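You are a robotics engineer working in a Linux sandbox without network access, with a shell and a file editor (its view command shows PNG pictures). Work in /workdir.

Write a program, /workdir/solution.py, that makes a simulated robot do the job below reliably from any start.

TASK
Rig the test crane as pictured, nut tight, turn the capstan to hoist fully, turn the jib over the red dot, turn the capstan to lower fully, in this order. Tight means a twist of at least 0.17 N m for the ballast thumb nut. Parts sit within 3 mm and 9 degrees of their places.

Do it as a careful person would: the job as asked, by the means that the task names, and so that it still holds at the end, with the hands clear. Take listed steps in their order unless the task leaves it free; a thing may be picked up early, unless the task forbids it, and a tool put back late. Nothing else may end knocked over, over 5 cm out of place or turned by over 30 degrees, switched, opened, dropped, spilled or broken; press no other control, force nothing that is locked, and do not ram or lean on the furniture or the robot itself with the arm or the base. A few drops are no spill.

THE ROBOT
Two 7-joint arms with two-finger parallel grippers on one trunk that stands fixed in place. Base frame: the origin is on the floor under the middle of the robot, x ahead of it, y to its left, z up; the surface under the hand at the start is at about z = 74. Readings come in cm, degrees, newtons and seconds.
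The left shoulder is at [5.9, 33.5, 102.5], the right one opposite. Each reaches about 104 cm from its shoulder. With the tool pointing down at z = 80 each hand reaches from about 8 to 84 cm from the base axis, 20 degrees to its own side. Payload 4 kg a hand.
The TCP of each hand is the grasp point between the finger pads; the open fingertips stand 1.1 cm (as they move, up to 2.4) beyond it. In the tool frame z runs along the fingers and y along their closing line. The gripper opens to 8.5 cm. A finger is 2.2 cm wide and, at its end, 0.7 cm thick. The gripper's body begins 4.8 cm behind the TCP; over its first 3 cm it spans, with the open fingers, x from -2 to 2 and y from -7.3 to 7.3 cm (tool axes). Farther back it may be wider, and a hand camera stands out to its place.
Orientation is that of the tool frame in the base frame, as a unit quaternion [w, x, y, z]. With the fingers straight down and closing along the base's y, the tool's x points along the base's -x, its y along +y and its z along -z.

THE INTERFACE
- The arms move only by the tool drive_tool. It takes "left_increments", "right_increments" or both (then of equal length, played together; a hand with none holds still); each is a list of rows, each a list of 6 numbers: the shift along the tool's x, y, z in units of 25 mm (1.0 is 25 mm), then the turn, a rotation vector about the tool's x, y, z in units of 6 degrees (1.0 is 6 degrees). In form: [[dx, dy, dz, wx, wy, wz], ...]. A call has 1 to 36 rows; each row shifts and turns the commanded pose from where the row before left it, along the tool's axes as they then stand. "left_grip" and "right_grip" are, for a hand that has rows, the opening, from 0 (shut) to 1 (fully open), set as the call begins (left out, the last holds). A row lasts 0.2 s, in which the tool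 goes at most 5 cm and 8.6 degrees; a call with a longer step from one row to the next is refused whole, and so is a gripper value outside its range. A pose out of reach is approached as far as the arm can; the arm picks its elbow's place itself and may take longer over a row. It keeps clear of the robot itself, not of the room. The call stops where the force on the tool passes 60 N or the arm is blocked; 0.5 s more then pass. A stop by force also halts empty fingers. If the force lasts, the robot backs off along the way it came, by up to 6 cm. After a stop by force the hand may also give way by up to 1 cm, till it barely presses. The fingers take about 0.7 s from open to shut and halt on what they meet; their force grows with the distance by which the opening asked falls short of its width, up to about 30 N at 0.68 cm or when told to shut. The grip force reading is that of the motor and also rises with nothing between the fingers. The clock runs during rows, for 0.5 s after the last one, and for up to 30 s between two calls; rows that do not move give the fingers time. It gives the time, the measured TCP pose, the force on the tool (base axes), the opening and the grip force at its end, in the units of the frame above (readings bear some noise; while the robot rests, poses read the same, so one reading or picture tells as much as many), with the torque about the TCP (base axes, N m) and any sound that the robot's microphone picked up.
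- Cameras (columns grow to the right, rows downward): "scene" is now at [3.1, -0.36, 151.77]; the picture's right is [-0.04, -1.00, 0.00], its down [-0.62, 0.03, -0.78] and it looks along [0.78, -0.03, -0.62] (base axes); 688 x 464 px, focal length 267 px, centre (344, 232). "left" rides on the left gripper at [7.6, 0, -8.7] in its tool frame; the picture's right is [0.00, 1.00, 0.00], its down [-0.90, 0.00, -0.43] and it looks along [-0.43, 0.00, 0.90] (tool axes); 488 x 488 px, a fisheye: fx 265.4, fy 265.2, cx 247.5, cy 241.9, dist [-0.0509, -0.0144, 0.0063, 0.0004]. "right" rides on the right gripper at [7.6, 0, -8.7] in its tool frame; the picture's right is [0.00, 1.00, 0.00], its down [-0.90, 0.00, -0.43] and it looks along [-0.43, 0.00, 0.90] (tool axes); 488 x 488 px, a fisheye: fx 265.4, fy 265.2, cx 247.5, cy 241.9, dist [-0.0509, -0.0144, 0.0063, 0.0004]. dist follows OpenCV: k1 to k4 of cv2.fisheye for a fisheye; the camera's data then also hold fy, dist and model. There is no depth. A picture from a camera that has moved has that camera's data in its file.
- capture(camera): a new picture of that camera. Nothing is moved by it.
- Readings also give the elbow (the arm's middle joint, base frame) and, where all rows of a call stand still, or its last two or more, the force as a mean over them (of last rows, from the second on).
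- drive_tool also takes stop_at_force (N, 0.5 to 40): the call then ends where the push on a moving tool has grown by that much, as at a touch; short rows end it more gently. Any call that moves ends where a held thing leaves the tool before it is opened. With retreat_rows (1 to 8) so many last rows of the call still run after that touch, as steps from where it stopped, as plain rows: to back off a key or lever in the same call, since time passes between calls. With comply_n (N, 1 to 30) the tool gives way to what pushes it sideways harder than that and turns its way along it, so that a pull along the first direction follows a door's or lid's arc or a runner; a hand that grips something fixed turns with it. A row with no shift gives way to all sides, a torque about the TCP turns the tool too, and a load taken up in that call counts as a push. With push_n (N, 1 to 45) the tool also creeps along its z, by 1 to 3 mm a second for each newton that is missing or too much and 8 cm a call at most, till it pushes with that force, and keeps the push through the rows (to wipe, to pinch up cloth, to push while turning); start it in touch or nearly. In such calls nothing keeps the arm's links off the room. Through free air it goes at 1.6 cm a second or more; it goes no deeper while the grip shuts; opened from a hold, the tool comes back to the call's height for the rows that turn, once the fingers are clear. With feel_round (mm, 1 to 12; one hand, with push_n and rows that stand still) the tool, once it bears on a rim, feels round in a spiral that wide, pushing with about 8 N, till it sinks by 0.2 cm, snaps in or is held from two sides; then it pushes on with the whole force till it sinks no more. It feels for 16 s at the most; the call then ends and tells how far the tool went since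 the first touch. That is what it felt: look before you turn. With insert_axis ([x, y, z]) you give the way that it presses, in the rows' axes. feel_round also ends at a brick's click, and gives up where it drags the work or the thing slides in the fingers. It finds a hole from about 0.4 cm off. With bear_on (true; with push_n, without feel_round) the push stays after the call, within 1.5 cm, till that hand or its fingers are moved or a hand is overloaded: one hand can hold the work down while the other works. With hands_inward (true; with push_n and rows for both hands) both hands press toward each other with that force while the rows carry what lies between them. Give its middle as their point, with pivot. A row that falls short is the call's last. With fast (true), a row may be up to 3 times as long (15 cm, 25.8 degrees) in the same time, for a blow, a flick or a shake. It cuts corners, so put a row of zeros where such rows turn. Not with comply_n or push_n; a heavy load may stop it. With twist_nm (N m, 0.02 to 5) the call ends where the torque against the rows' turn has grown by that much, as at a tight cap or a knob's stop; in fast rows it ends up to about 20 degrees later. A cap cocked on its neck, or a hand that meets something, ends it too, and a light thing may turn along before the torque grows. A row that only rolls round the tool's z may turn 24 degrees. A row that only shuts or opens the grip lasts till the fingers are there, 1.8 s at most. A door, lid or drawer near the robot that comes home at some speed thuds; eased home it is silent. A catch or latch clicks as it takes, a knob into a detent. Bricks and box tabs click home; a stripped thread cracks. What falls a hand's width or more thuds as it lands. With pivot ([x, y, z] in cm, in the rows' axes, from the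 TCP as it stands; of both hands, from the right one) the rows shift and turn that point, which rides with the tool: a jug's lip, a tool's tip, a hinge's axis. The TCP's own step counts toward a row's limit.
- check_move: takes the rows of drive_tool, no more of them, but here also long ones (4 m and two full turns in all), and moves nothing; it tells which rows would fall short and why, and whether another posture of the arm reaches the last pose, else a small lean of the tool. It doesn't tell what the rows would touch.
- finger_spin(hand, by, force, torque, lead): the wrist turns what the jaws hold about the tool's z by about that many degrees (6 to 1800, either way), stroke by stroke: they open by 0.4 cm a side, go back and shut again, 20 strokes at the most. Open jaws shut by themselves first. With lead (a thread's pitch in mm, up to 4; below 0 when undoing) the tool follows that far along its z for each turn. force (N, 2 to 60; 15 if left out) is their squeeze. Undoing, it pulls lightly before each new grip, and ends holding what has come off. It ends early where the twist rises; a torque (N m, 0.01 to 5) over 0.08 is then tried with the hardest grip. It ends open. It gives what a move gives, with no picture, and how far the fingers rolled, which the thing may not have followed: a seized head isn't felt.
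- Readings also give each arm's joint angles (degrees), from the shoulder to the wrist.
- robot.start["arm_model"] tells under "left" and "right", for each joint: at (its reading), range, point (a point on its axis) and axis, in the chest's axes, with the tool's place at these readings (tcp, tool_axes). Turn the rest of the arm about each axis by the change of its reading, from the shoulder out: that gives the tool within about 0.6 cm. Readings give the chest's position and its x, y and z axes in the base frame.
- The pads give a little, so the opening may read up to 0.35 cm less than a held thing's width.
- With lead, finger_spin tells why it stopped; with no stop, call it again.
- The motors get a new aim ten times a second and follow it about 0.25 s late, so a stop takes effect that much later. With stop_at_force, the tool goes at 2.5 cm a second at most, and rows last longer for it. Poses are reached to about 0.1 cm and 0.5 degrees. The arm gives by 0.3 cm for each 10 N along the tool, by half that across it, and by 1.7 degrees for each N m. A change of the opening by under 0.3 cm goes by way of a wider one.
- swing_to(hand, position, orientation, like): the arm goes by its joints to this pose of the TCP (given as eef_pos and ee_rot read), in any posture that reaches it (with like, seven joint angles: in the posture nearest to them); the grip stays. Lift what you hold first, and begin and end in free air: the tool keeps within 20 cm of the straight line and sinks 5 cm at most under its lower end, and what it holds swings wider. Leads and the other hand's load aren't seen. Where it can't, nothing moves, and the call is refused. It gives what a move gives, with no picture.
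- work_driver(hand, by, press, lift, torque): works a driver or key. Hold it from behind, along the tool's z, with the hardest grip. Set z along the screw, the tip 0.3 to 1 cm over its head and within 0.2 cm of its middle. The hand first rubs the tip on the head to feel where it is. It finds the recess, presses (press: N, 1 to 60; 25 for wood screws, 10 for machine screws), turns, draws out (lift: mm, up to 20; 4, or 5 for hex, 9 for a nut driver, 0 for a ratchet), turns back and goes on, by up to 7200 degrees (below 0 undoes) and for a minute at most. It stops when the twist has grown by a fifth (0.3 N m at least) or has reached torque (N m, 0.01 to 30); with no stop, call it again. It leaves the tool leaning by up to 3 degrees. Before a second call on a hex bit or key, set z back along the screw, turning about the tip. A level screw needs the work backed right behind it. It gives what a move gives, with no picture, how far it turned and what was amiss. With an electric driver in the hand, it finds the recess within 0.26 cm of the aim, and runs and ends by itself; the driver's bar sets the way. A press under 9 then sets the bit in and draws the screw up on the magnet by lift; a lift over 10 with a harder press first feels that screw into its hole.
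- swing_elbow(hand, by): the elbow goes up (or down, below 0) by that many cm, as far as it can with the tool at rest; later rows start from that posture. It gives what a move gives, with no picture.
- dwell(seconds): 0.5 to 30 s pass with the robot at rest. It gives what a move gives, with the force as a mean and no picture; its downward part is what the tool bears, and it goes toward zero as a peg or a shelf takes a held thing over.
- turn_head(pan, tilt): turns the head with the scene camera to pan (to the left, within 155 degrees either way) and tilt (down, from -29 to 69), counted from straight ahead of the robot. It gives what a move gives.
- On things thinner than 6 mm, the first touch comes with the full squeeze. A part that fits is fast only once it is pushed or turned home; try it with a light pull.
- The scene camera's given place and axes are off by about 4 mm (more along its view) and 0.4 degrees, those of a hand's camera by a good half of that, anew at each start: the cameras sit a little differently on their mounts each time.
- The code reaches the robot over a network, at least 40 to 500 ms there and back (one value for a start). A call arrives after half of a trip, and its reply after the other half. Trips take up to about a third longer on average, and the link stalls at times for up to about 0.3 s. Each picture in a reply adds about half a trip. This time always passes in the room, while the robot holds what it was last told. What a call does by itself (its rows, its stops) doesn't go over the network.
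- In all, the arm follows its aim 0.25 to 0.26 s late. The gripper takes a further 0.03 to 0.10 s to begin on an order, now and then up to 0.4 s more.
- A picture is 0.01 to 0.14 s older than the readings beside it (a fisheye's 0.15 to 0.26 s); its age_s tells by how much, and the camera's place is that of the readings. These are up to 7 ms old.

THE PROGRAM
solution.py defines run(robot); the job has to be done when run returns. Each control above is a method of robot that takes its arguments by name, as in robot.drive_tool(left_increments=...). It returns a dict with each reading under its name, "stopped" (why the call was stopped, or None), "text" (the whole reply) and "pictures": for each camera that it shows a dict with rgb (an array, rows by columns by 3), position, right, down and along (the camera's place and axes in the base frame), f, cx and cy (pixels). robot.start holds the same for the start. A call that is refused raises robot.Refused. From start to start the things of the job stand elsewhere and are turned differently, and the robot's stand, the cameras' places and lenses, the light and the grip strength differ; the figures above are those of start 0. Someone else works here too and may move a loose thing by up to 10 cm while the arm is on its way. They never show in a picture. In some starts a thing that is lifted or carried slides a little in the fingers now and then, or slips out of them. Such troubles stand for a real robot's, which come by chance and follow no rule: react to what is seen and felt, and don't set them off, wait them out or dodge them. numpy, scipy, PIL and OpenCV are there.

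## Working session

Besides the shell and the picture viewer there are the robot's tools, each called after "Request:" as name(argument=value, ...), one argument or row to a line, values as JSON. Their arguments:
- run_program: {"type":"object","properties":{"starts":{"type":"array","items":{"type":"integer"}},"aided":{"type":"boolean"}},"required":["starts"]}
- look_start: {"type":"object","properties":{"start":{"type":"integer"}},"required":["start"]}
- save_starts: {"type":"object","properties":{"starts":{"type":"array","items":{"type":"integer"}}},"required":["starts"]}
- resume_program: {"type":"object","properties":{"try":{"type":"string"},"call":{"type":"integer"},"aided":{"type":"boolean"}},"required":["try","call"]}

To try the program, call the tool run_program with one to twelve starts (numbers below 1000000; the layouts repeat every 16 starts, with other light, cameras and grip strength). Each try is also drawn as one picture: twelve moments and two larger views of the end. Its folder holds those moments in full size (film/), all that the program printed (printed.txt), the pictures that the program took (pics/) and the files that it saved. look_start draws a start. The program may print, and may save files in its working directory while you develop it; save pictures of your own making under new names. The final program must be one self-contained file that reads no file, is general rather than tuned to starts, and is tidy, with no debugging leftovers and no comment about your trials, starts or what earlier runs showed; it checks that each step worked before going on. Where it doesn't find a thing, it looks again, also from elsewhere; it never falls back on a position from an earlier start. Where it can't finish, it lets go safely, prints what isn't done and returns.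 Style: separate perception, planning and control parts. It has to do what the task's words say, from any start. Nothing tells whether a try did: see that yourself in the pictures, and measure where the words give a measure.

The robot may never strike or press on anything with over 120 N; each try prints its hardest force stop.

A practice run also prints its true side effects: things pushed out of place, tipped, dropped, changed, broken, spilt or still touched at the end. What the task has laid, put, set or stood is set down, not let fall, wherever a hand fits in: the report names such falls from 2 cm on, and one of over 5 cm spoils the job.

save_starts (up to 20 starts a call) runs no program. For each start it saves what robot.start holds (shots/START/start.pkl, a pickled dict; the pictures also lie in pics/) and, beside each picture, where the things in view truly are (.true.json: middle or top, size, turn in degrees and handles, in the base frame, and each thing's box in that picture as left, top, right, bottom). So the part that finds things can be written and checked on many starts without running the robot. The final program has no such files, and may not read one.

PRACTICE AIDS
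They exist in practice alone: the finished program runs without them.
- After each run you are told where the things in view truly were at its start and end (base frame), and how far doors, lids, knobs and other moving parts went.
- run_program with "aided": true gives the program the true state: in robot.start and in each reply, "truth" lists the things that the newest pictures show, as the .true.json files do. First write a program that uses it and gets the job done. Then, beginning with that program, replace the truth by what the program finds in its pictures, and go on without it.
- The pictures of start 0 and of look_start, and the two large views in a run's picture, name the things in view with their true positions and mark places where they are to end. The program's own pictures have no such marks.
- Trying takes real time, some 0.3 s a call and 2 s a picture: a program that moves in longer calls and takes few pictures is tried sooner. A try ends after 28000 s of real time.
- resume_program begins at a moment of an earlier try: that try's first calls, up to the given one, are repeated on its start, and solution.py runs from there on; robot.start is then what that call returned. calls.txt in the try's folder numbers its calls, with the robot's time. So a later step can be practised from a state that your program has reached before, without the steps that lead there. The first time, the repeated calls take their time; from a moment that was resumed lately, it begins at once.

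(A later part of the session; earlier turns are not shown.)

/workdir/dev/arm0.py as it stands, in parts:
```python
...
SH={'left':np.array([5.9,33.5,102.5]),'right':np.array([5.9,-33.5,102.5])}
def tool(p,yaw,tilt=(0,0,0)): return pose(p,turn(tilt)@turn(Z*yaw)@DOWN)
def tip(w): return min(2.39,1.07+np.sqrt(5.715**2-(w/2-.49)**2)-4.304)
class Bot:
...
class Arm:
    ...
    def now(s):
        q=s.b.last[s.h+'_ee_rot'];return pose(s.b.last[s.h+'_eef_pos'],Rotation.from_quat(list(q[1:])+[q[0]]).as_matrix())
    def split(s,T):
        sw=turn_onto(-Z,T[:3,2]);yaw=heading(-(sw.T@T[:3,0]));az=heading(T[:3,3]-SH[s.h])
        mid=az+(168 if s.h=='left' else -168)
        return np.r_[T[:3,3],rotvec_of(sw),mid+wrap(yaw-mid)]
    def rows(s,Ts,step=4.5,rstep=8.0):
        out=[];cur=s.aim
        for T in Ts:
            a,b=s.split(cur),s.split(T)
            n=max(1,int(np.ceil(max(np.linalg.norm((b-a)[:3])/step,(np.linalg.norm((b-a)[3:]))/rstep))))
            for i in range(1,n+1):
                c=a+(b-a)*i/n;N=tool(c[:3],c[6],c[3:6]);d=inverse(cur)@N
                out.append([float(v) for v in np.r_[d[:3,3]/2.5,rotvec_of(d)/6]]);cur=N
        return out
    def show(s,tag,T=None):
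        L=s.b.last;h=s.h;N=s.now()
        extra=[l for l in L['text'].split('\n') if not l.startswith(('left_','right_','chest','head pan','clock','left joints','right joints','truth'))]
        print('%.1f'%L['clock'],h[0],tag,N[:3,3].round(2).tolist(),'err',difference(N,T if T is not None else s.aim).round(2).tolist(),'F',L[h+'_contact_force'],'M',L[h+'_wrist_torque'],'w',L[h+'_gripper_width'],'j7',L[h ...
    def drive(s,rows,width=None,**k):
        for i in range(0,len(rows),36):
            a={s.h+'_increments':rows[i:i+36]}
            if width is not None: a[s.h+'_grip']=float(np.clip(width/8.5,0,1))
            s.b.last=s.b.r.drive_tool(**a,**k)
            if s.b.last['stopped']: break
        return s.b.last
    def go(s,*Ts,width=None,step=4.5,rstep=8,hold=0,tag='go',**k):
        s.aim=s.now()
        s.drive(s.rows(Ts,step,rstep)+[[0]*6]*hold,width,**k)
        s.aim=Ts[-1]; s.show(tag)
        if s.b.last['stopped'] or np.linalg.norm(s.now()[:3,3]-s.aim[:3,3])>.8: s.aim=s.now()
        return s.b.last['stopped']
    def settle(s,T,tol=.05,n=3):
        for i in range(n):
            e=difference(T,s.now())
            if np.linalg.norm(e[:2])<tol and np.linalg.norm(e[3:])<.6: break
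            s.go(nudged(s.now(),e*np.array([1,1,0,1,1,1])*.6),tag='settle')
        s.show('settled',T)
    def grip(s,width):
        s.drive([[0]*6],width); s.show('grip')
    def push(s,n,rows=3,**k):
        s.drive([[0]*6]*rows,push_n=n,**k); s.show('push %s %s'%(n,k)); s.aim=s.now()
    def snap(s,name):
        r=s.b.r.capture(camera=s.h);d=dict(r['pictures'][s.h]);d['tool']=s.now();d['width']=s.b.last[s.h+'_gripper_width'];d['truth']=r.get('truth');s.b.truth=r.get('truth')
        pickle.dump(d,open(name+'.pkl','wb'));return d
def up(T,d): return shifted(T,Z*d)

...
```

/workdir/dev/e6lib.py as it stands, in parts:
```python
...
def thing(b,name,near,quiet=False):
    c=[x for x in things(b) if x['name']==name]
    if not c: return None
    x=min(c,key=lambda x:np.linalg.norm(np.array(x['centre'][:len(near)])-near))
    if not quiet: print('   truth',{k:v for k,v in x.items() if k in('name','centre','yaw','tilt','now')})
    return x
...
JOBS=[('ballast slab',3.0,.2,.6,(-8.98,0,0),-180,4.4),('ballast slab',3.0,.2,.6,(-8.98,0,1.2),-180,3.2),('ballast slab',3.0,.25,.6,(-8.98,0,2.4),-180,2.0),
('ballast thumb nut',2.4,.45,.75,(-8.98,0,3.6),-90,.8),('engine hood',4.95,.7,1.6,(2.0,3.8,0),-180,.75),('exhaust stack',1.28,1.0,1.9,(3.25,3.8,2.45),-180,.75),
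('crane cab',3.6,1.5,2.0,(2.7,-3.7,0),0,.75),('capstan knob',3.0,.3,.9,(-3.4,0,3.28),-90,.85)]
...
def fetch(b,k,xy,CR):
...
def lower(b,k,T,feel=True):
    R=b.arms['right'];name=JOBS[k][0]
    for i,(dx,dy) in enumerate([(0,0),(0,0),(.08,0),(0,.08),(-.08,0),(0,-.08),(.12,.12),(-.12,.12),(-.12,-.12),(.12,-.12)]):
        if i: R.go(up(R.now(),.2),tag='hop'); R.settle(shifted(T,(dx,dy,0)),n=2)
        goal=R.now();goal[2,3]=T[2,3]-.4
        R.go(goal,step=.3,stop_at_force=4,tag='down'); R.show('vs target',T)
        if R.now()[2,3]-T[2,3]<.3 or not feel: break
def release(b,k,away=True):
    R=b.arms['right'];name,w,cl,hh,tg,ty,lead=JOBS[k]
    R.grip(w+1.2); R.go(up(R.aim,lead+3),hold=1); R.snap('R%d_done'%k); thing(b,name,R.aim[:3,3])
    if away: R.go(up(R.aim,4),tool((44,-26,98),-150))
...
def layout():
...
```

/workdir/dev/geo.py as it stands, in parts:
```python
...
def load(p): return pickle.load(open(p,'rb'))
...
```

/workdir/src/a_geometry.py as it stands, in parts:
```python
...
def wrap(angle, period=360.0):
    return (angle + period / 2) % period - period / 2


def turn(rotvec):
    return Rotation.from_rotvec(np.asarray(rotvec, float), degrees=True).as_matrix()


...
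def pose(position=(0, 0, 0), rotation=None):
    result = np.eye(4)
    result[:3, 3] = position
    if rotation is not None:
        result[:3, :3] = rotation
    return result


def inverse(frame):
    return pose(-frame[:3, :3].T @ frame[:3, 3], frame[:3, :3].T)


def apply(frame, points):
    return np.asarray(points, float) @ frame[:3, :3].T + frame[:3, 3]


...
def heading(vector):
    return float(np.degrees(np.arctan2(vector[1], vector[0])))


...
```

```bash
cd /workdir; python - <<'EOF'
import pickle
st=pickle.load(open('shots/4/start.pkl','rb'))
print(st.keys())
for h in ('right',):
    m=st['arm_model'][h]
    print(m if not isinstance(m,dict) else '\n'.join(f'{k}: {v}' for k,v in m.items()))
s=open('dev/arm0.py').read()
s=s.replace("            a,b=s.split(cur),s.split(T)\n","            a,b=s.split(cur),s.split(T)\n            if not out:\n                j=s.b.last[s.h+'_joint angles'][6];az=heading(cur[:3,3]-SH[s.h]);est=az+(j-170 if s.h=='right' else 170-j);a[6]=est+wrap(a[6]-est)\n")
open('dev/arm0.py','w').write(s)
EOF
cat > dev/e7.py <<'EOF'
def run(robot):
    b=Bot(robot);L,R=b.arms['left'],b.arms['right'];CR,xy=layout()
    n=int(os.getcwd().split('start')[-1].split('/')[0])//16
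    L.go(tool((40,36,104),90)); R.go(up(R.now(),6),tool((42,-20,104),-150))
    for k in range(3):
        T=fetch(b,k,xy[k],CR);lower(b,k,T);release(b,k)
    T=fetch(b,3,xy[3],CR);lower(b,3,T,False)
    def tr(name,tag): R.snap(tag);return thing(b,name,R.now()[:3,3])
    print('=====NUT');nut=JOBS[3][0];tr(nut,'n0')
    R.push(3);tr(nut,'n1')
    if n%2==0:
        for i in range(3):
            R.drive([[0,0,0,0,0,2.5]]*4,push_n=3,twist_nm=.15);R.show('roll');tr(nut,'roll%d'%i)
        R.grip(3.3);R.go(tool(R.now()[:3,3],-90),rstep=8)
    for i in range(12):
        b.last=robot.finger_spin(hand='right',by=360 if i else 120,lead=[1.5,1.0,2.0,1.25][n],torque=[.2,.22,.25,.3][n]);R.show('spin');t=tr(nut,'s%d'%i)
        if i and ('twist' in b.last['text'] or 'torque of' in b.last['text'] or 'hold nothing' in b.last['text']): break
    R.aim=R.now();release(b,3)
    for k in range(4,8):
        print('=====',JOBS[k][0])
        T=fetch(b,k,xy[k],CR);goal=R.now();goal[2,3]=T[2,3]-.4
        R.go(goal,step=.3,stop_at_force=4,tag='down');R.show('vs target',T);tr(JOBS[k][0],'t%d'%k)
        for f in (5,10,15,20,28):
            R.push(f,rows=4);R.show('vs target',T);tr(JOBS[k][0],'t%d_%d'%(k,f))
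            if 'click' in b.last['text']: break
        if k<7: release(b,k)
    print('=====CAPSTAN');R.grip(4);c=R.now()[:3,3];R.go(tool(c,10));R.settle(tool(apply(CR,(-3.4,0,0)),10));R.grip(0);tr('capstan','cap0')
    for i in range(6):
        R.drive([[0,0,0,0,0,2]]*5,twist_nm=.25);R.show('turn');tr('capstan','cap%d'%(i+1));thing(b,'hook block',c);thing(b,'jib',c)
        if b.last['stopped']: break
    R.grip(4.2);R.go(up(R.now(),6));R.go(tool(R.now()[:3,3],-180));tr('capstan','cap_rel')
    print('=====SLEW');G=tool(apply(CR,(-8.98,0,1.9+tip(3))),-180);R.go(up(G,8),width=4.6);R.settle(G);R.go(G,step=2);R.grip(0)
    for a in range(10,131,10):
        piv=pose(CR[:3,3]);Ts=[piv@pose(rotation=turn(Z*x))@inverse(piv)@G for x in (a-5,a)]
        R.go(*Ts,tag='slew%d'%a);
        if a%30==10: tr('jib','slew%d'%a)
    R.grip(4.6);R.go(up(R.now(),8));tr('jib','slew_rel')
    K=tool(apply(piv@pose(rotation=turn(Z*130))@inverse(piv)@CR,(-3.4,0,3.6+tip(3))),-320)
    R.go(up(K,7),width=4.4);R.settle(K);R.go(K,step=2);R.grip(0)
    for i in range(6):
        R.drive([[0,0,0,0,0,-2]]*5,twist_nm=.25);R.show('turn');tr('capstan','low%d'%(i+1));thing(b,'hook block',c);thing(b,'jib',c)
        if b.last['stopped']: break
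    R.grip(4.4);R.go(up(R.now(),8));R.go(tool((42,-30,98),-100));tr('jib','end')
    s=robot.capture(camera='scene');d=dict(s['pictures']['scene']);d['truth']=s['truth'];pickle.dump(d,open('scene.pkl','wb'))
    print('x'*3000)
EOF
cat src/a_geometry.py dev/arm0.py dev/e6lib.py dev/e7.py > solution.py; sed -i "s/\[:500\]/[:900]/; s/print('x'\*3000)/print(' '*3000)/" solution.py
```

```text
dict_keys(['stopped', 'text', 'clock', 'left_eef_pos', 'left_ee_rot', 'left_contact_force', 'left_wrist_torque', 'left_gripper_width', 'left_gripper_force', 'left_joint angles', 'left_elbow', 'right_eef_pos', 'right_ee_rot', 'right_contact_force', 'right_wrist_torque', 'right_gripper_width', 'right_gripper_force', 'right_joint angles', 'right_elbow', 'chest position', 'chest axes', 'head pan, tilt', 'pictures', 'arm_model'])
at: [-43.0, 33.43, -67.65, 92.21, 31.68, 76.02, 150.75]
range: [[-175.0, 175.0], [-126.0, 126.0], [-175.0, 175.0], [2.0, 145.0], [-175.0, 175.0], [-117.0, 117.0], [-175.0, 175.0]]
point: [[6.0, -33.0, -12.84], [5.63, -33.39, 0.0], [13.67, -41.76, 17.56], [21.96, -49.16, 35.44], [39.41, -38.76, 30.73], [48.37, -33.72, 28.17], [48.36, -33.71, 11.43]]
axis: [[0.0, 0.0, 1.0], [0.6821, 0.7313, 0.0], [-0.4029, 0.3758, -0.8346], [-0.3052, 0.8045, 0.5095], [-0.8467, -0.4741, 0.2415], [-0.4886, 0.8725, -0.0002], [-0.0001, 0.0001, 1.0]]
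slides: [False, False, False, False, False, False, False]
tcp: [48.37, -33.71, -2.78]
tool_axes: [[-1.0, 0.0001, -0.0001], [0.0001, 1.0, -0.0001], [0.0001, -0.0001, -1.0]]
```

Request:
run_program(
  starts=[4,20,36,52],
  aided=true,
)

```text
start 4: the program ran to its end; ended at 605 s after 361 calls; force stops 0; side effects: none; picture: runs/011_start4/film.png
truly, at the start (base frame, cm): ballast slab middle [43.9, 4.7, 74.6], turned 43.0 degrees; ballast slab middle [65.2, 9.1, 75.2], turned -66.0 degrees; ballast slab middle [64.5, 0.4, 75.2], turned -140.0 degrees; ballast thumb nut middle [50.2, 25.3, 74.7], turned -71.0 degrees; engine hood middle [56.9, 2.8, 76.2], turned -114.0 degrees; exhaust stack middle [49.1, 18.5, 76.5], turned -149.0 degrees; crane cab middle [69.5, 19.2, 76.6], turned 144.0 degrees; capstan knob middle [56.9, 12.2, 75.5], turned -86.0 degrees; capstan middle [57.5, -19.1, 82.1], turned to -0.0 degrees (shut 0.0, open 300.0); jib middle [57.5, -23.4, 83.7], turned to 0.0 degrees (shut 0.0, open 170.0); hoist rope middle [57.5, -37.3, 93.6], turned to -0.0 degrees (shut -60.0, open 60.0); hook block middle [57.5, -37.3, 80.0], slid to -0.0 (shut -0.1, open 8.2); crane test site middle [61.0, -22.5, 77.0], turned -90.0 degrees; blue club t-shirt middle [55.5, -56.5, 77.1]; crane parts board middle [61.0, 9.5, 74.7], turned -90.0 degrees; leaflet middle [88.7, -0.5, 87.3], turned -93.0 degrees
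truly, at the end (base frame, cm): ballast slab middle [51.1, -28.8, 81.3], turned -136.0 degrees; ballast slab middle [51.2, -28.7, 83.7], turned -137.0 degrees; ballast slab middle [51.1, -28.8, 82.5], turned 43.0 degrees; ballast thumb nut middle [51.1, -28.7, 85.0], turned 32.0 degrees; engine hood middle [56.5, -18.4, 82.3], turned 43.0 degrees; exhaust stack middle [65.2, -25.2, 76.6], turned -38.0 degrees; crane cab middle [36.0, -27.9, 75.9], turned 27.0 degrees; capstan knob middle [74.9, 3.5, 75.5], turned 133.0 degrees; capstan middle [55.2, -24.9, 82.1], turned to -0.0 degrees (shut 0.0, open 300.0); jib middle [58.3, -21.9, 83.7], turned to 138.0 degrees (shut 0.0, open 170.0); blue bench towel middle [39.5, 54.0, 75.6]; yellow duster middle [53.5, 50.8, 75.6]; crane test site middle [61.2, -22.8, 77.0], turned -95.0 degrees; blue club t-shirt middle [55.5, -56.5, 77.1]; hook block middle [68.6, -12.4, 80.0], slid to -0.0 (shut -0.1, open 8.2); crane parts board middle [61.0, 9.5, 74.7], turned -90.0 degrees
truly, parts that move: capstan turns from 0 (shut) to 300 (open) degrees: -0 at the start, -0 to 300 on the way, -0 at the end; jib turns from 0 (shut) to 170 (open) degrees: 0 at the start, 0 to 138 on the way, 138 at the end; hoist rope turns from -60 (shut) to 60 (open) degrees: -0 at the start, -0.6 to 1.8 on the way, 0.8 at the end; hook block slides from -1 (shut) to 82 (open) mm: -0 at the start, -0 to 78.5 on the way, -0 at the end

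start 20: the program crashed; ended at 42 s after 29 calls; force stops 0; side effects: none; picture: runs/011_start20/film.png
truly, at the start (base frame, cm): ballast slab middle [43.9, 4.7, 74.6], turned 43.0 degrees; ballast slab middle [65.2, 9.1, 75.2], turned -66.0 degrees; ballast slab middle [64.5, 0.4, 75.2], turned -140.0 degrees; ballast thumb nut middle [50.2, 25.3, 74.7], turned -71.0 degrees; engine hood middle [56.9, 2.8, 76.2], turned -114.0 degrees; exhaust stack middle [49.1, 18.5, 76.5], turned -149.0 degrees; crane cab middle [69.5, 19.3, 76.6], turned 144.0 degrees; capstan knob middle [56.9, 12.2, 75.5], turned -86.0 degrees; capstan middle [57.5, -19.1, 82.1], turned to -0.0 degrees (shut 0.0, open 300.0); jib middle [57.5, -23.4, 83.7], turned to 0.0 degrees (shut 0.0, open 170.0); hoist rope middle [57.5, -37.3, 93.6], turned to -0.0 degrees (shut -60.0, open 60.0); hook block middle [57.5, -37.3, 80.0], slid to -0.0 (shut -0.1, open 8.2); crane parts board middle [61.0, 9.5, 74.7], turned -90.0 degrees; crane test site middle [61.0, -22.5, 77.0], turned -90.0 degrees; blue club t-shirt middle [55.5, -56.5, 77.1]
truly, at the end (base frame, cm): ballast slab middle [43.9, 4.7, 74.6], turned 43.0 degrees; ballast slab middle [65.2, 9.1, 75.2], turned -66.0 degrees; ballast slab middle [64.5, 0.4, 75.2], turned -140.0 degrees; ballast thumb nut middle [50.2, 25.3, 74.7], turned -71.0 degrees; engine hood middle [56.9, 2.8, 76.2], turned -114.0 degrees; exhaust stack middle [49.1, 18.5, 76.5], turned -149.0 degrees; crane cab middle [69.5, 19.3, 76.6], turned 144.0 degrees; capstan knob middle [56.9, 12.2, 75.5], turned -86.0 degrees; capstan middle [57.5, -19.1, 82.1], turned to -0.0 degrees (shut 0.0, open 300.0); jib middle [57.5, -23.4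, 83.7], turned to 0.0 degrees (shut 0.0, open 170.0); crane parts board middle [61.0, 9.5, 74.7], turned -90.0 degrees; crane test site middle [61.0, -22.5, 77.0], turned -90.0 degrees; blue bench towel middle [39.5, 54.0, 75.6]; yellow duster middle [53.5, 50.9, 75.6]; hoist rope middle [57.5, -37.3, 93.6], turned to -0.0 degrees (shut -60.0, open 60.0); hook block middle [57.5, -37.3, 80.0], slid to -0.0 (shut -0.1, open 8.2)
truly, parts that move: capstan turns from 0 (shut) to 300 (open) degrees: -0 at the start, -0 to -0 on the way, -0 at the end; jib turns from 0 (shut) to 170 (open) degrees: 0 at the start, 0 to 0 on the way, 0 at the end; hoist rope turns from -60 (shut) to 60 (open) degrees: -0 at the start, -0 to -0 on the way, -0 at the end; hook block slides from -1 (shut) to 82 (open) mm: -0 at the start, -0 to -0 on the way, -0 at the end
as the arm can: row 1 (row 1: joint 1 at its end (1 is at the shoulder); short by 2.3 cm and 7.0 degrees)
35.7 r settle [44.35, -1.99, 92.72] err [0.27, -4.02, -0.04, 1.03, -1.23, 25.33] F [-0.2, 0.5, 0.3] M [0.02, -0.01, -0.02] w 5.25 j7 -90.1 right hand out of reach, approached as far as the arm can: row 1 (row 1: joint 1 at its end (1 is at the shoulder); short by 1.0 cm and 6.0 degrees)
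36.9 r settle [44.35, -2.01, 92.72] err [0.27, -4.03, 0.0, 1.07, -1.23, 25.51] F [0.1, 0.1, -0.2] M [-0.01, 0.02, -0.02] w 5.25 j7 -89.6 right hand out of reach, approached as far as the arm can: row 1 (row 1: joint 1 at its end (1 is at the shoulder); short by 1.0 cm and 6.0 degrees)
38.1 r settle [44.43, -1.96, 92.74] err [0.35, -3.98, 0.02, 1.08, -1.23, 24.71] F [-0.5, -0.1, -0.9] M [0.01, 0.02, 0.03] w 5.25 j7 -90.2 right hand out of reach, approached as far as the arm can: row 1 (row 1: joint 1 at its end (1 is at the shoulder); short by 1.0 cm and 6.0 degrees)
38.1 r settled [44.43, -1.96, 92.74] err [0.53, -6.66, 16.15, 1.79, -2.06, 41.72] F [-0.5, -0.1, -0.9] M [0.01, 0.02, 0.03] w 5.25 j7 -90.2 right hand out of reach, approached as far as the arm can: row 1 (row 1: joint 1 at its end (1 is at the shoulder); short by 1.0 cm and 6.0 degrees)
39.3 r go [44.48, -1.88, 92.59] err [0.58, -6.58, 16.0, 2.22, -2.24, 40.91] F [-0.6, 0.4, -0.1] M [0.0, -0.02, 0.0] w 5.25 j7 -91.1 right hand out of reach, approached as far as the arm can: row 1 (row 1: joint 1 at its end (1 is at the shoulder); short by 1.7 cm and 4.0 degrees)
41.0 r grip [44.49, -1.89, 92.61] err [0.01, -0.01, 0.02, 0.0, 0.0, 0.0] F [-1.1, 0.6, -1.9] M [-0.02, 0.01, 0.0] w 0.0 j7 -91.1 
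42.1 r go [44.65, -1.89, 92.41] err [0.75, -6.59, 9.82, 2.21, -2.24, 39.88] F [-0.3, -0.2, -0.8] M [0.01, 0.04, 0.02] w 0.0 j7 -91.8 right hand out of reach, approached as far as the arm can: row 1 (row 1: joint 1 at its end (1 is at the shoulder); short by 1.6 cm and 5.0 degrees)
Traceback (most recent call last):
  File "solution.py", line 225, in run
    T=fetch(b,k,xy[k],CR);lower(b,k,T);release(b,k)
  File "solution.py", line 186, in fetch
    H=grab(R,name,xy,w,cl,hh,ty if name!='crane cab' else -20,'R%d'%k)
  File "solution.py", line 172, in grab
    raise RuntimeError('no grab')
RuntimeError: no grab

start 36: the program crashed; ended at 34 s after 29 calls; force stops 0; side effects: none; picture: runs/011_start36/film.png
truly, at the start (base frame, cm): ballast slab middle [43.9, 4.7, 74.6], turned 43.0 degrees; ballast slab middle [65.2, 9.1, 75.2], turned -66.0 degrees; ballast slab middle [64.5, 0.4, 75.2], turned -140.0 degrees; ballast thumb nut middle [50.2, 25.3, 74.7], turned -71.0 degrees; engine hood middle [56.9, 2.8, 76.2], turned -114.0 degrees; exhaust stack middle [49.1, 18.5, 76.5], turned -149.0 degrees; crane cab middle [69.5, 19.3, 76.6], turned 144.0 degrees; capstan knob middle [56.9, 12.2, 75.5], turned -86.0 degrees; capstan middle [57.5, -19.1, 82.1], turned to -0.0 degrees (shut 0.0, open 300.0); jib middle [57.5, -23.4, 83.7], turned to 0.0 degrees (shut 0.0, open 170.0); hoist rope middle [57.5, -37.3, 93.6], turned to -0.0 degrees (shut -60.0, open 60.0); crane parts board middle [61.0, 9.5, 74.7], turned -90.0 degrees; hook block middle [57.5, -37.3, 80.0], slid to -0.0 (shut -0.1, open 8.2); crane test site middle [61.0, -22.5, 77.0], turned -90.0 degrees; blue club t-shirt middle [55.5, -56.5, 77.1]
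truly, at the end (base frame, cm): ballast slab middle [43.9, 4.7, 74.6], turned 43.0 degrees; ballast slab middle [65.2, 9.1, 75.2], turned -66.0 degrees; ballast slab middle [64.5, 0.4, 75.2], turned -140.0 degrees; ballast thumb nut middle [50.2, 25.3, 74.7], turned -71.0 degrees; engine hood middle [56.9, 2.8, 76.2], turned -114.0 degrees; exhaust stack middle [49.1, 18.5, 76.5], turned -149.0 degrees; crane cab middle [69.5, 19.3, 76.6], turned 144.0 degrees; capstan knob middle [56.9, 12.2, 75.5], turned -86.0 degrees; capstan middle [57.5, -19.1, 82.1], turned to -0.0 degrees (shut 0.0, open 300.0); jib middle [57.5, -23.4, 83.7], turned to 0.0 degrees (shut 0.0, open 170.0); crane parts board middle [61.0, 9.5, 74.7], turned -90.0 degrees; crane test site middle [61.0, -22.5, 77.0], turned -90.0 degrees; blue bench towel middle [39.5, 54.0, 75.6]; yellow duster middle [53.5, 50.9, 75.6]; hoist rope middle [57.5, -37.3, 93.6], turned to -0.0 degrees (shut -60.0, open 60.0); hook block middle [57.5, -37.3, 80.0], slid to -0.0 (shut -0.1, open 8.2)
truly, parts that move: capstan turns from 0 (shut) to 300 (open) degrees: -0 at the start, -0 to -0 on the way, -0 at the end; jib turns from 0 (shut) to 170 (open) degrees: 0 at the start, 0 to 0 on the way, 0 at the end; hoist rope turns from -60 (shut) to 60 (open) degrees: -0 at the start, -0 to -0 on the way, -0 at the end; hook block slides from -1 (shut) to 82 (open) mm: -0 at the start, -0 to -0 on the way, -0 at the end
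 as far as the arm can: row 1 (row 1: joint 1 at its end (1 is at the shoulder); short by 2.3 cm and 6.0 degrees)
29.0 r settle [44.7, -2.03, 93.29] err [0.54, -4.04, 0.03, 1.13, -1.09, 23.68] F [-0.7, -0.1, 0.0] M [0.05, 0.0, -0.02] w 5.2 j7 -90.8 right hand out of reach, approached as far as the arm can: row 1 (row 1: joint 1 at its end (1 is at the shoulder); short by 0.9 cm and 5.0 degrees)
29.9 r settle [44.77, -1.99, 93.35] err [0.55, -4.0, 0.06, 1.65, -1.36, 23.56] F [1.0, 0.3, -0.2] M [0.01, -0.02, -0.01] w 5.2 j7 -91.1 right hand out of reach, approached as far as the arm can: row 1 (row 1: joint 1 at its end (1 is at the shoulder); short by 1.0 cm and 6.0 degrees)
30.8 r settle [44.78, -1.94, 93.32] err [0.53, -3.96, -0.03, 1.31, -1.27, 22.98] F [-0.2, 0.1, -0.6] M [0.0, 0.01, -0.03] w 5.2 j7 -91.9 right hand out of reach, approached as far as the arm can: row 1 (row 1: joint 1 at its end (1 is at the shoulder); short by 1.4 cm and 7.0 degrees)
30.8 r settled [44.78, -1.94, 93.32] err [0.88, -6.64, 16.73, 2.26, -2.13, 38.84] F [-0.2, 0.1, -0.6] M [0.0, 0.01, -0.03] w 5.2 j7 -91.9 right hand out of reach, approached as far as the arm can: row 1 (row 1: joint 1 at its end (1 is at the shoulder); short by 1.4 cm and 7.0 degrees)
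31.7 r go [44.93, -1.87, 93.13] err [1.03, -6.57, 16.54, 2.36, -2.17, 37.93] F [0.7, 0.2, -0.5] M [-0.01, -0.02, 0.02] w 5.2 j7 -92.8 right hand out of reach, approached as far as the arm can: row 1 (row 1: joint 1 at its end (1 is at the shoulder); short by 1.5 cm and 3.0 degrees)
33.2 r grip [44.94, -1.88, 93.13] err [0.01, -0.01, 0.0, 0.0, 0.0, 0.0] F [-0.4, -0.2, -0.5] M [0.01, 0.02, 0.04] w 0.0 j7 -92.8 
34.1 r go [44.9, -1.78, 93.01] err [1.0, -6.48, 10.42, 2.36, -2.17, 37.35] F [0.0, 0.0, 0.0] M [-0.01, -0.02, 0.03] w 0.0 j7 -93.7 right hand out of reach, approached as far as the arm can: row 1 (row 1: joint 1 at its end (1 is at the shoulder); short by 1.7 cm and 5.0 degrees)
Traceback (most recent call last):
  File "solution.py", line 225, in run
    T=fetch(b,k,xy[k],CR);lower(b,k,T);release(b,k)
  File "solution.py", line 186, in fetch
    H=grab(R,name,xy,w,cl,hh,ty if name!='crane cab' else -20,'R%d'%k)
  File "solution.py", line 172, in grab
    raise RuntimeError('no grab')
RuntimeError: no grab

start 52: the program ran to its end; ended at 651 s after 344 calls; force stops 0; side effects: none; picture: runs/011_start52/film.png
truly, at the start (base frame, cm): ballast slab middle [43.9, 4.7, 74.6], turned 43.0 degrees; ballast slab middle [65.2, 9.1, 75.2], turned -66.0 degrees; ballast slab middle [64.5, 0.4, 75.2], turned -140.0 degrees; ballast thumb nut middle [50.2, 25.3, 74.7], turned -71.0 degrees; engine hood middle [56.9, 2.8, 76.2], turned -114.0 degrees; exhaust stack middle [49.1, 18.5, 76.5], turned -149.0 degrees; crane cab middle [69.5, 19.2, 76.6], turned 144.0 degrees; capstan knob middle [56.9, 12.2, 75.5], turned -86.0 degrees; capstan middle [57.5, -19.1, 82.1], turned to -0.0 degrees (shut 0.0, open 300.0); jib middle [57.5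, -23.4, 83.7], turned to 0.0 degrees (shut 0.0, open 170.0); hoist rope middle [57.5, -37.3, 93.6], turned to -0.0 degrees (shut -60.0, open 60.0); hook block middle [57.5, -37.3, 80.0], slid to -0.0 (shut -0.1, open 8.2); crane parts board middle [61.0, 9.5, 74.7], turned -90.0 degrees; blue club t-shirt middle [55.5, -56.5, 77.1]; crane test site middle [61.0, -22.5, 77.0], turned -90.0 degrees; yellow duster middle [53.5, 50.8, 75.6]
truly, at the end (base frame, cm): ballast slab middle [55.5, -31.5, 81.3], turned -101.0 degrees; ballast slab middle [55.6, -31.4, 83.7], turned -101.0 degrees; ballast slab middle [55.5, -31.4, 82.5], turned 79.0 degrees; ballast thumb nut middle [55.6, -31.5, 85.0], turned 60.0 degrees; engine hood middle [53.9, -20.0, 82.3], turned 79.0 degrees; exhaust stack middle [65.1, -26.3, 76.0], turned -92.0 degrees; crane cab middle [60.7, -20.5, 83.1], turned 76.0 degrees; capstan knob middle [59.2, -29.1, 81.6], turned -28.0 degrees; capstan middle [56.6, -26.0, 82.1], turned to 0.2 degrees (shut 0.0, open 300.0); jib middle [57.4, -21.8, 83.7], turned to 170.0 degrees (shut 0.0, open 170.0); blue bench towel middle [39.5, 54.0, 75.6]; yellow duster middle [53.5, 50.8, 75.6]; crane test site middle [60.7, -22.7, 77.0], turned -91.0 degrees; hook block middle [60.2, -8.1, 80.1], slid to 0.0 (shut -0.1, open 8.2); blue club t-shirt middle [55.5, -56.5, 77.1]; crane parts board middle [61.0, 9.5, 74.7], turned -90.0 degrees
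truly, parts that move: capstan turns from 0 (shut) to 300 (open) degrees: -0 at the start, -0 to 3.3 on the way, 0.2 at the end; jib turns from 0 (shut) to 170 (open) degrees: 0 at the start, 0 to 170 on the way, 170 at the end; hoist rope turns from -60 (shut) to 60 (open) degrees: -0 at the start, -5.5 to 6.4 on the way, 0.1 at the end; hook block slides from -1 (shut) to 82 (open) mm: -0 at the start, -0 to 0.9 on the way, 0 at the end
```

```bash
cd /workdir; sed -n '/=====NUT/,/=====CAPSTAN/p' runs/011_start4/printed.txt | grep -v " settle " | grep -v "^[0-9.]* l " | grep -v "vs target" | sed "s/'name': //; s/'centre': //; s/ballast thumb //" | cut -c1-330 | awk '/=====/||/truth/||/push|spin|roll|down|grip/' | head -90
```

```text
=====NUT
   truth {'nut', [57.5, -13.5, 85.6], 'yaw': -73.0, 'tilt': 0}
147.5 r push 3 {} [57.49, -13.63, 87.68] err [0.0, 0.0, 0.0, 0.0, 0.0, 0.0] F [0.6, 0.9, 5.2] M [-0.02, 0.06, 0.03] w 2.35 j7 48.5 
   truth {'nut', [57.5, -13.5, 85.6], 'yaw': -73.0, 'tilt': 0}
149.7 r roll [57.38, -13.55, 87.63] err [-0.11, 0.08, -0.05, 0.34, 0.13, -60.19] F [-2.3, 0.4, 2.7] M [-0.04, 0.0, 0.02] w 2.35 j7 -2.7 
   truth {'nut', [57.5, -13.5, 85.6], 'yaw': -133.0, 'tilt': 0}
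151.9 r roll [57.4, -13.44, 87.62] err [-0.09, 0.19, -0.06, 0.44, 0.1, -120.34] F [-1.0, 4.2, 0.0] M [0.0, 0.01, 0.03] w 2.35 j7 -53.8 
   truth {'nut', [57.5, -13.5, 85.6], 'yaw': 167.0, 'tilt': 0}
154.1 r roll [57.48, -13.4, 87.61] err [-0.01, 0.23, -0.07, -0.89, -0.64, 180.0] F [0.2, 3.7, 2.4] M [0.05, 0.06, 0.02] w 2.35 j7 -104.1 
   truth {'nut', [57.5, -13.5, 85.6], 'yaw': 107.0, 'tilt': 0}
155.2 r grip [57.52, -13.61, 87.4] err [0.03, 0.02, -0.28, -1.02, -0.0, 179.84] F [0.0, -0.1, 0.6] M [0.01, 0.04, -0.01] w 3.25 j7 -104.3 
168.4 r spin [57.41, -13.47, 87.46] err [-0.11, 0.14, 0.06, 0.29, 0.29, -120.16] F [-0.2, -0.2, 0.0] M [-0.01, -0.02, 0.02] w 3.58 j7 -49.4 fingers rolled: 120.0|strokes: 2
   truth {'nut', [57.5, -13.5, 85.6], 'yaw': -13.0, 'tilt': 0}
199.4 r spin [57.47, -13.46, 87.45] err [-0.05, 0.15, 0.05, 0.2, 0.59, -119.8] F [-0.1, -0.1, -0.5] M [0.02, 0.02, -0.01] w 3.58 j7 -47.4 fingers rolled: 360.0|strokes: 4
   truth {'nut', [57.5, -13.5, 85.5], 'yaw': -14.0, 'tilt': 0}
231.0 r spin [57.49, -13.52, 87.32] err [-0.03, 0.09, -0.08, 0.49, 0.69, -120.27] F [0.2, 0.2, -0.1] M [-0.01, -0.05, -0.01] w 3.58 j7 -47.0 fingers rolled: 360.0|strokes: 4
   truth {'nut', [57.5, -13.5, 85.4], 'yaw': -15.0, 'tilt': 0}
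262.8 r spin [57.51, -13.54, 87.27] err [-0.01, 0.07, -0.13, 0.39, 0.98, -120.13] F [1.4, 0.1, -0.5] M [0.0, -0.02, 0.0] w 3.58 j7 -46.2 fingers rolled: 360.0|strokes: 4
   truth {'nut', [57.5, -13.5, 85.3], 'yaw': -15.0, 'tilt': 0}
294.3 r spin [57.47, -13.54, 87.17] err [-0.05, 0.07, -0.23, 1.08, 1.08, -120.74] F [0.3, 0.3, 0.1] M [-0.03, 0.01, -0.01] w 3.58 j7 -46.4 fingers rolled: 360.0|strokes: 4
   truth {'nut', [57.5, -13.5, 85.2], 'yaw': -15.0, 'tilt': 0}
326.4 r spin [57.38, -13.52, 87.13] err [-0.14, 0.09, -0.27, 1.18, 1.57, -120.62] F [0.4, 0.1, 0.1] M [0.01, -0.01, -0.01] w 3.58 j7 -45.8 fingers rolled: 360.0|strokes: 4
   truth {'nut', [57.5, -13.5, 85.1], 'yaw': -16.0, 'tilt': 0}
340.6 r spin [57.49, -13.52, 87.08] err [-0.03, 0.09, -0.32, 0.22, -2.24, 154.92] F [-0.9, -0.1, -0.5] M [-0.01, 0.02, -0.04] w 3.58 j7 -118.0 fingers rolled: 67.0|strokes: 3|stopped: the twist at the wrist rose to the torque asked for
   truth {'nut', [57.4, -13.5, 85.0], 'yaw': -101.0, 'tilt': 0}
341.4 r grip [57.5, -13.52, 87.08] err [0.01, 0.0, 0.0, 0.0, 0.0, 0.0] F [-0.7, -0.1, 0.3] M [0.03, 0.01, -0.01] w 3.58 j7 -118.0 
   truth {'nut', [57.4, -13.5, 85.0], 'yaw': -101.0, 'tilt': 0}
===== engine hood
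   truth {'engine hood', [56.9, 2.8, 76.2], 'yaw': -114.0, 'tilt': 0}
   truth {'engine hood', [38.5, -10.4, 75.6], 'yaw': -90.0, 'tilt': 0}
373.3 r grip [38.45, -10.47, 76.61] err [-0.05, -0.07, -0.22, 0.34, -0.23, 0.46] F [-0.3, 0.6, -0.6] M [0.03, 0.01, 0.01] w 5.0 j7 -34.2 
   truth {'engine hood', [61.3, -24.5, 83.6], 'yaw': -90.0, 'tilt': 0}
   truth {'engine hood', [61.3, -24.5, 83.6], 'yaw': -90.0, 'tilt': 0}
381.1 r down [61.2, -24.55, 83.9] err [-0.1, -0.01, 1.01, 0.0, 0.11, -0.0] F [-0.1, 0.1, 0.1] M [-0.01, 0.02, -0.01] w 5.0 j7 -7.3 stopped in row 5 (right hand): TOUCH
   truth {'engine hood', [61.3, -24.5, 82.9], 'yaw': -90.0, 'tilt': 0}
382.6 r push 5 {} [61.25, -24.5, 83.32] err [0.05, 0.05, -0.58, 0.23, -0.23, 0.12] F [2.3, 2.4, 2.6] M [0.05, 0.1, -0.02] w 5.0 j7 -7.0 heard: snap
   truth {'engine hood', [61.3, -24.5, 82.3], 'yaw': -90.0, 'tilt': 0}
384.1 r push 10 {} [61.25, -24.5, 83.32] err [0.0, 0.0, 0.0, 0.0, 0.0, 0.0] F [-0.7, 0.6, 9.8] M [0.03, 0.12, -0.02] w 5.0 j7 -7.0 
   truth {'engine hood', [61.3, -24.5, 82.3], 'yaw': -90.0, 'tilt': 0}
385.5 r push 15 {} [61.25, -24.5, 83.32] err [0.0, 0.0, 0.0, 0.0, 0.0, -0.11] F [-2.2, 0.8, 14.5] M [0.03, 0.06, 0.02] w 5.0 j7 -7.0 
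   truth {'engine hood', [61.3, -24.5, 82.3], 'yaw': -90.0, 'tilt': 0}
386.9 r push 20 {} [61.25, -24.48, 83.32] err [0.0, 0.02, 0.0, 0.11, -0.23, 0.11] F [-5.3, 0.9, 21.7] M [0.05, 0.1, 0.0] w 5.0 j7 -7.0 
   truth {'engine hood', [61.3, -24.5, 82.3], 'yaw': -90.0, 'tilt': 0}
388.4 r push 28 {} [61.25, -24.46, 83.32] err [0.0, 0.02, 0.0, -0.0, -0.12, 0.23] F [-9.2, 0.8, 28.6] M [0.01, 0.18, 0.12] w 5.0 j7 -6.8 
   truth {'engine hood', [61.3, -24.5, 82.3], 'yaw': -90.0, 'tilt': 0}
390.2 r grip [61.25, -24.48, 83.31] err [0.0, -0.02, -0.01, 0.0, 0.0, 0.0] F [-0.8, 0.0, 0.4] M [0.01, 0.0, -0.02] w 6.21 j7 -6.8 
   truth {'engine hood', [61.3, -24.5, 82.3], 'yaw': -90.0, 'tilt': 0}
===== exhaust stack
   truth {'exhaust stack', [49.1, 18.5, 76.5], 'yaw': -149.0, 'tilt': 0}
401.9 r grip [49.15, 18.53, 77.88] err [0.05, 0.03, -0.11, -0.34, 0.23, -0.0] F [-0.2, -0.5, 0.5] M [-0.03, 0.05, 0.03] w 1.29 j7 -50.5 
   truth {'exhaust stack', [61.3, -25.8, 86.0], 'yaw': -149.0, 'tilt': 0}
   truth {'exhaust stack', [61.3, -25.8, 86.0], 'yaw': -149.0, 'tilt': 0}
414.1 r down [61.25, -25.74, 86.36] err [-0.07, 0.01, 0.35, 0.11, -0.0, 0.0] F [1.1, 0.4, 0.2] M [0.01, 0.03, 0.0] w 1.29 j7 -7.9 stopped in row 5 (right hand): TOUCH
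   truth {'exhaust stack', [61.2, -25.7, 85.0], 'yaw': -149.0, 'tilt': 0}
415.6 r push 5 {} [61.26, -25.74, 86.35] err [0.01, 0.0, -0.01, -0.0, -0.11, -0.0] F [-1.7, -0.2, 5.1] M [-0.03, 0.09, 0.02] w 1.29 j7 -7.9 
   truth {'exhaust stack', [61.3, -25.7, 85.0], 'yaw': -149.0, 'tilt': 0}
417.0 r push 10 {} [61.29, -25.72, 86.35] err [0.03, 0.02, 0.0, 0.0, 0.11, 0.0] F [-0.9, -0.8, 10.6] M [-0.01, 0.08, -0.01] w 1.29 j7 -7.9 
   truth {'exhaust stack', [61.3, -25.7, 85.0], 'yaw': -149.0, 'tilt': 0}
418.4 r push 15 {} [61.37, -25.67, 86.35] err [0.08, 0.05, 0.0, 0.11, -0.11, 0.0] F [-3.1, 0.4, 14.5] M [0.01, 0.12, -0.01] w 1.29 j7 -7.8 
   truth {'exhaust stack', [61.3, -25.7, 85.0], 'yaw': -149.0, 'tilt': 0}
419.9 r push 20 {} [61.42, -25.64, 86.32] err [0.05, 0.03, -0.03, -0.0, -0.11, -0.0] F [-1.9, -0.9, 19.0] M [-0.04, 0.12, 0.01] w 1.29 j7 -7.9 
   truth {'exhaust stack', [61.4, -25.6, 85.0], 'yaw': -149.0, 'tilt': 0}
421.4 r push 28 {} [61.58, -25.57, 86.29] err [0.16, 0.07, -0.03, 0.11, -0.34, 0.11] F [-3.4, 0.3, 27.8] M [0.02, 0.19, 0.0] w 1.29 j7 -7.9 
   truth {'exhaust stack', [61.6, -25.6, 85.0], 'yaw': -148.0, 'tilt': 3}
423.2 r grip [61.54, -25.59, 86.31] err [-0.04, -0.02, 0.02, 0.0, 0.0, 0.0] F [0.2, 0.1, -1.1] M [-0.04, 0.02, 0.0] w 2.44 j7 -7.9 
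   truth {'exhaust stack', [63.7, -25.5, 76.7], 'yaw': -33.0, 'tilt': 122}
===== crane cab
   truth {'crane cab', [69.5, 19.2, 76.6], 'yaw': 144.0, 'tilt': 0}
   truth {'crane cab', [38.5, -10.5, 76.0], 'yaw': -90.0, 'tilt': 0}
457.1 r grip [38.54, -10.43, 77.93] err [0.04, 0.07, 0.1, 0.11, 0.23, -0.11] F [-0.2, -0.7, 0.5] M [0.0, 0.03, 0.03] w 3.84 j7 108.5 
   truth {'crane cab', [53.7, -25.2, 84.1], 'yaw': -90.0, 'tilt': 0}
   truth {'crane cab', [53.8, -25.2, 84.1], 'yaw': -90.0, 'tilt': 0}
467.3 r down [53.82, -25.28, 86.02] err [0.01, -0.02, 1.81, -0.12, 0.11, -0.11] F [0.0, -0.1, 0.5] M [-0.03, 0.03, -0.01] w 3.84 j7 144.2 stopped in row 3 (right hand): TOUCH
   truth {'crane cab', [53.8, -25.3, 84.1], 'yaw': -90.0, 'tilt': 0}
468.7 r push 5 {} [53.84, -25.3, 86.01] err [0.02, -0.02, -0.01, 0.12, -0.23, -0.0] F [-0.3, 0.9, 4.8] M [0.01, -0.03, 0.0] w 3.84 j7 144.3 
   truth {'crane cab', [53.8, -25.3, 84.1], 'yaw': -90.0, 'tilt': 0}
470.2 r push 10 {} [53.88, -25.28, 86.03] err [0.04, 0.02, 0.02, -0.46, -0.34, -0.0] F [-1.7, 0.2, 9.4] M [0.11, -0.03, 0.03] w 3.84 j7 143.8 
   truth {'crane cab', [53.8, -25.3, 84.0], 'yaw': -90.0, 'tilt': 1}
471.6 r push 15 {} [53.94, -25.31, 86.0] err [0.06, -0.03, -0.03, 0.0, 0.0, 0.0] F [-2.5, 0.5, 15.6] M [0.06, -0.04, -0.02] w 3.84 j7 143.7 
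   truth {'crane cab', [53.9, -25.3, 84.0], 'yaw': -90.0, 'tilt': 1}
473.0 r push 20 {} [53.98, -25.28, 85.98] err [0.04, 0.03, -0.02, 0.0, -0.34, 0.0] F [-3.3, -0.3, 20.1] M [0.08, -0.09, 0.05] w 3.84 j7 143.6 
   truth {'crane cab', [54.0, -25.3, 84.0], 'yaw': -90.0, 'tilt': 1}
474.5 r push 28 {} [54.05, -25.3, 85.97] err [0.07, -0.02, -0.01, 0.0, -0.34, 0.0] F [-5.1, -1.8, 28.4] M [0.03, -0.12, 0.04] w 3.84 j7 143.4 
   truth {'crane cab', [54.0, -25.3, 84.0], 'yaw': -90.0, 'tilt': 2}
476.5 r grip [54.03, -25.32, 85.99] err [-0.02, -0.02, 0.02, 0.0, 0.0, 0.0] F [0.1, -0.2, -0.3] M [-0.02, -0.02, -0.01] w 4.79 j7 143.4 
   truth {'crane cab', [36.0, -27.9, 75.9], 'yaw': 27.0, 'tilt': 88}
===== capstan knob
   truth {'capstan knob', [56.9, 12.2, 75.5], 'yaw': -86.0, 'tilt': 0}
488.5 r grip [57.06, 12.09, 77.33] err [0.16, -0.11, 0.04, -0.0, 0.16, 0.16] F [-0.2, -0.2, -0.2] M [0.0, 0.02, -0.01] w 2.99 j7 40.2 
   truth {'capstan knob', [57.5, -19.0, 86.1], 'yaw': -86.0, 'tilt': 1}
```

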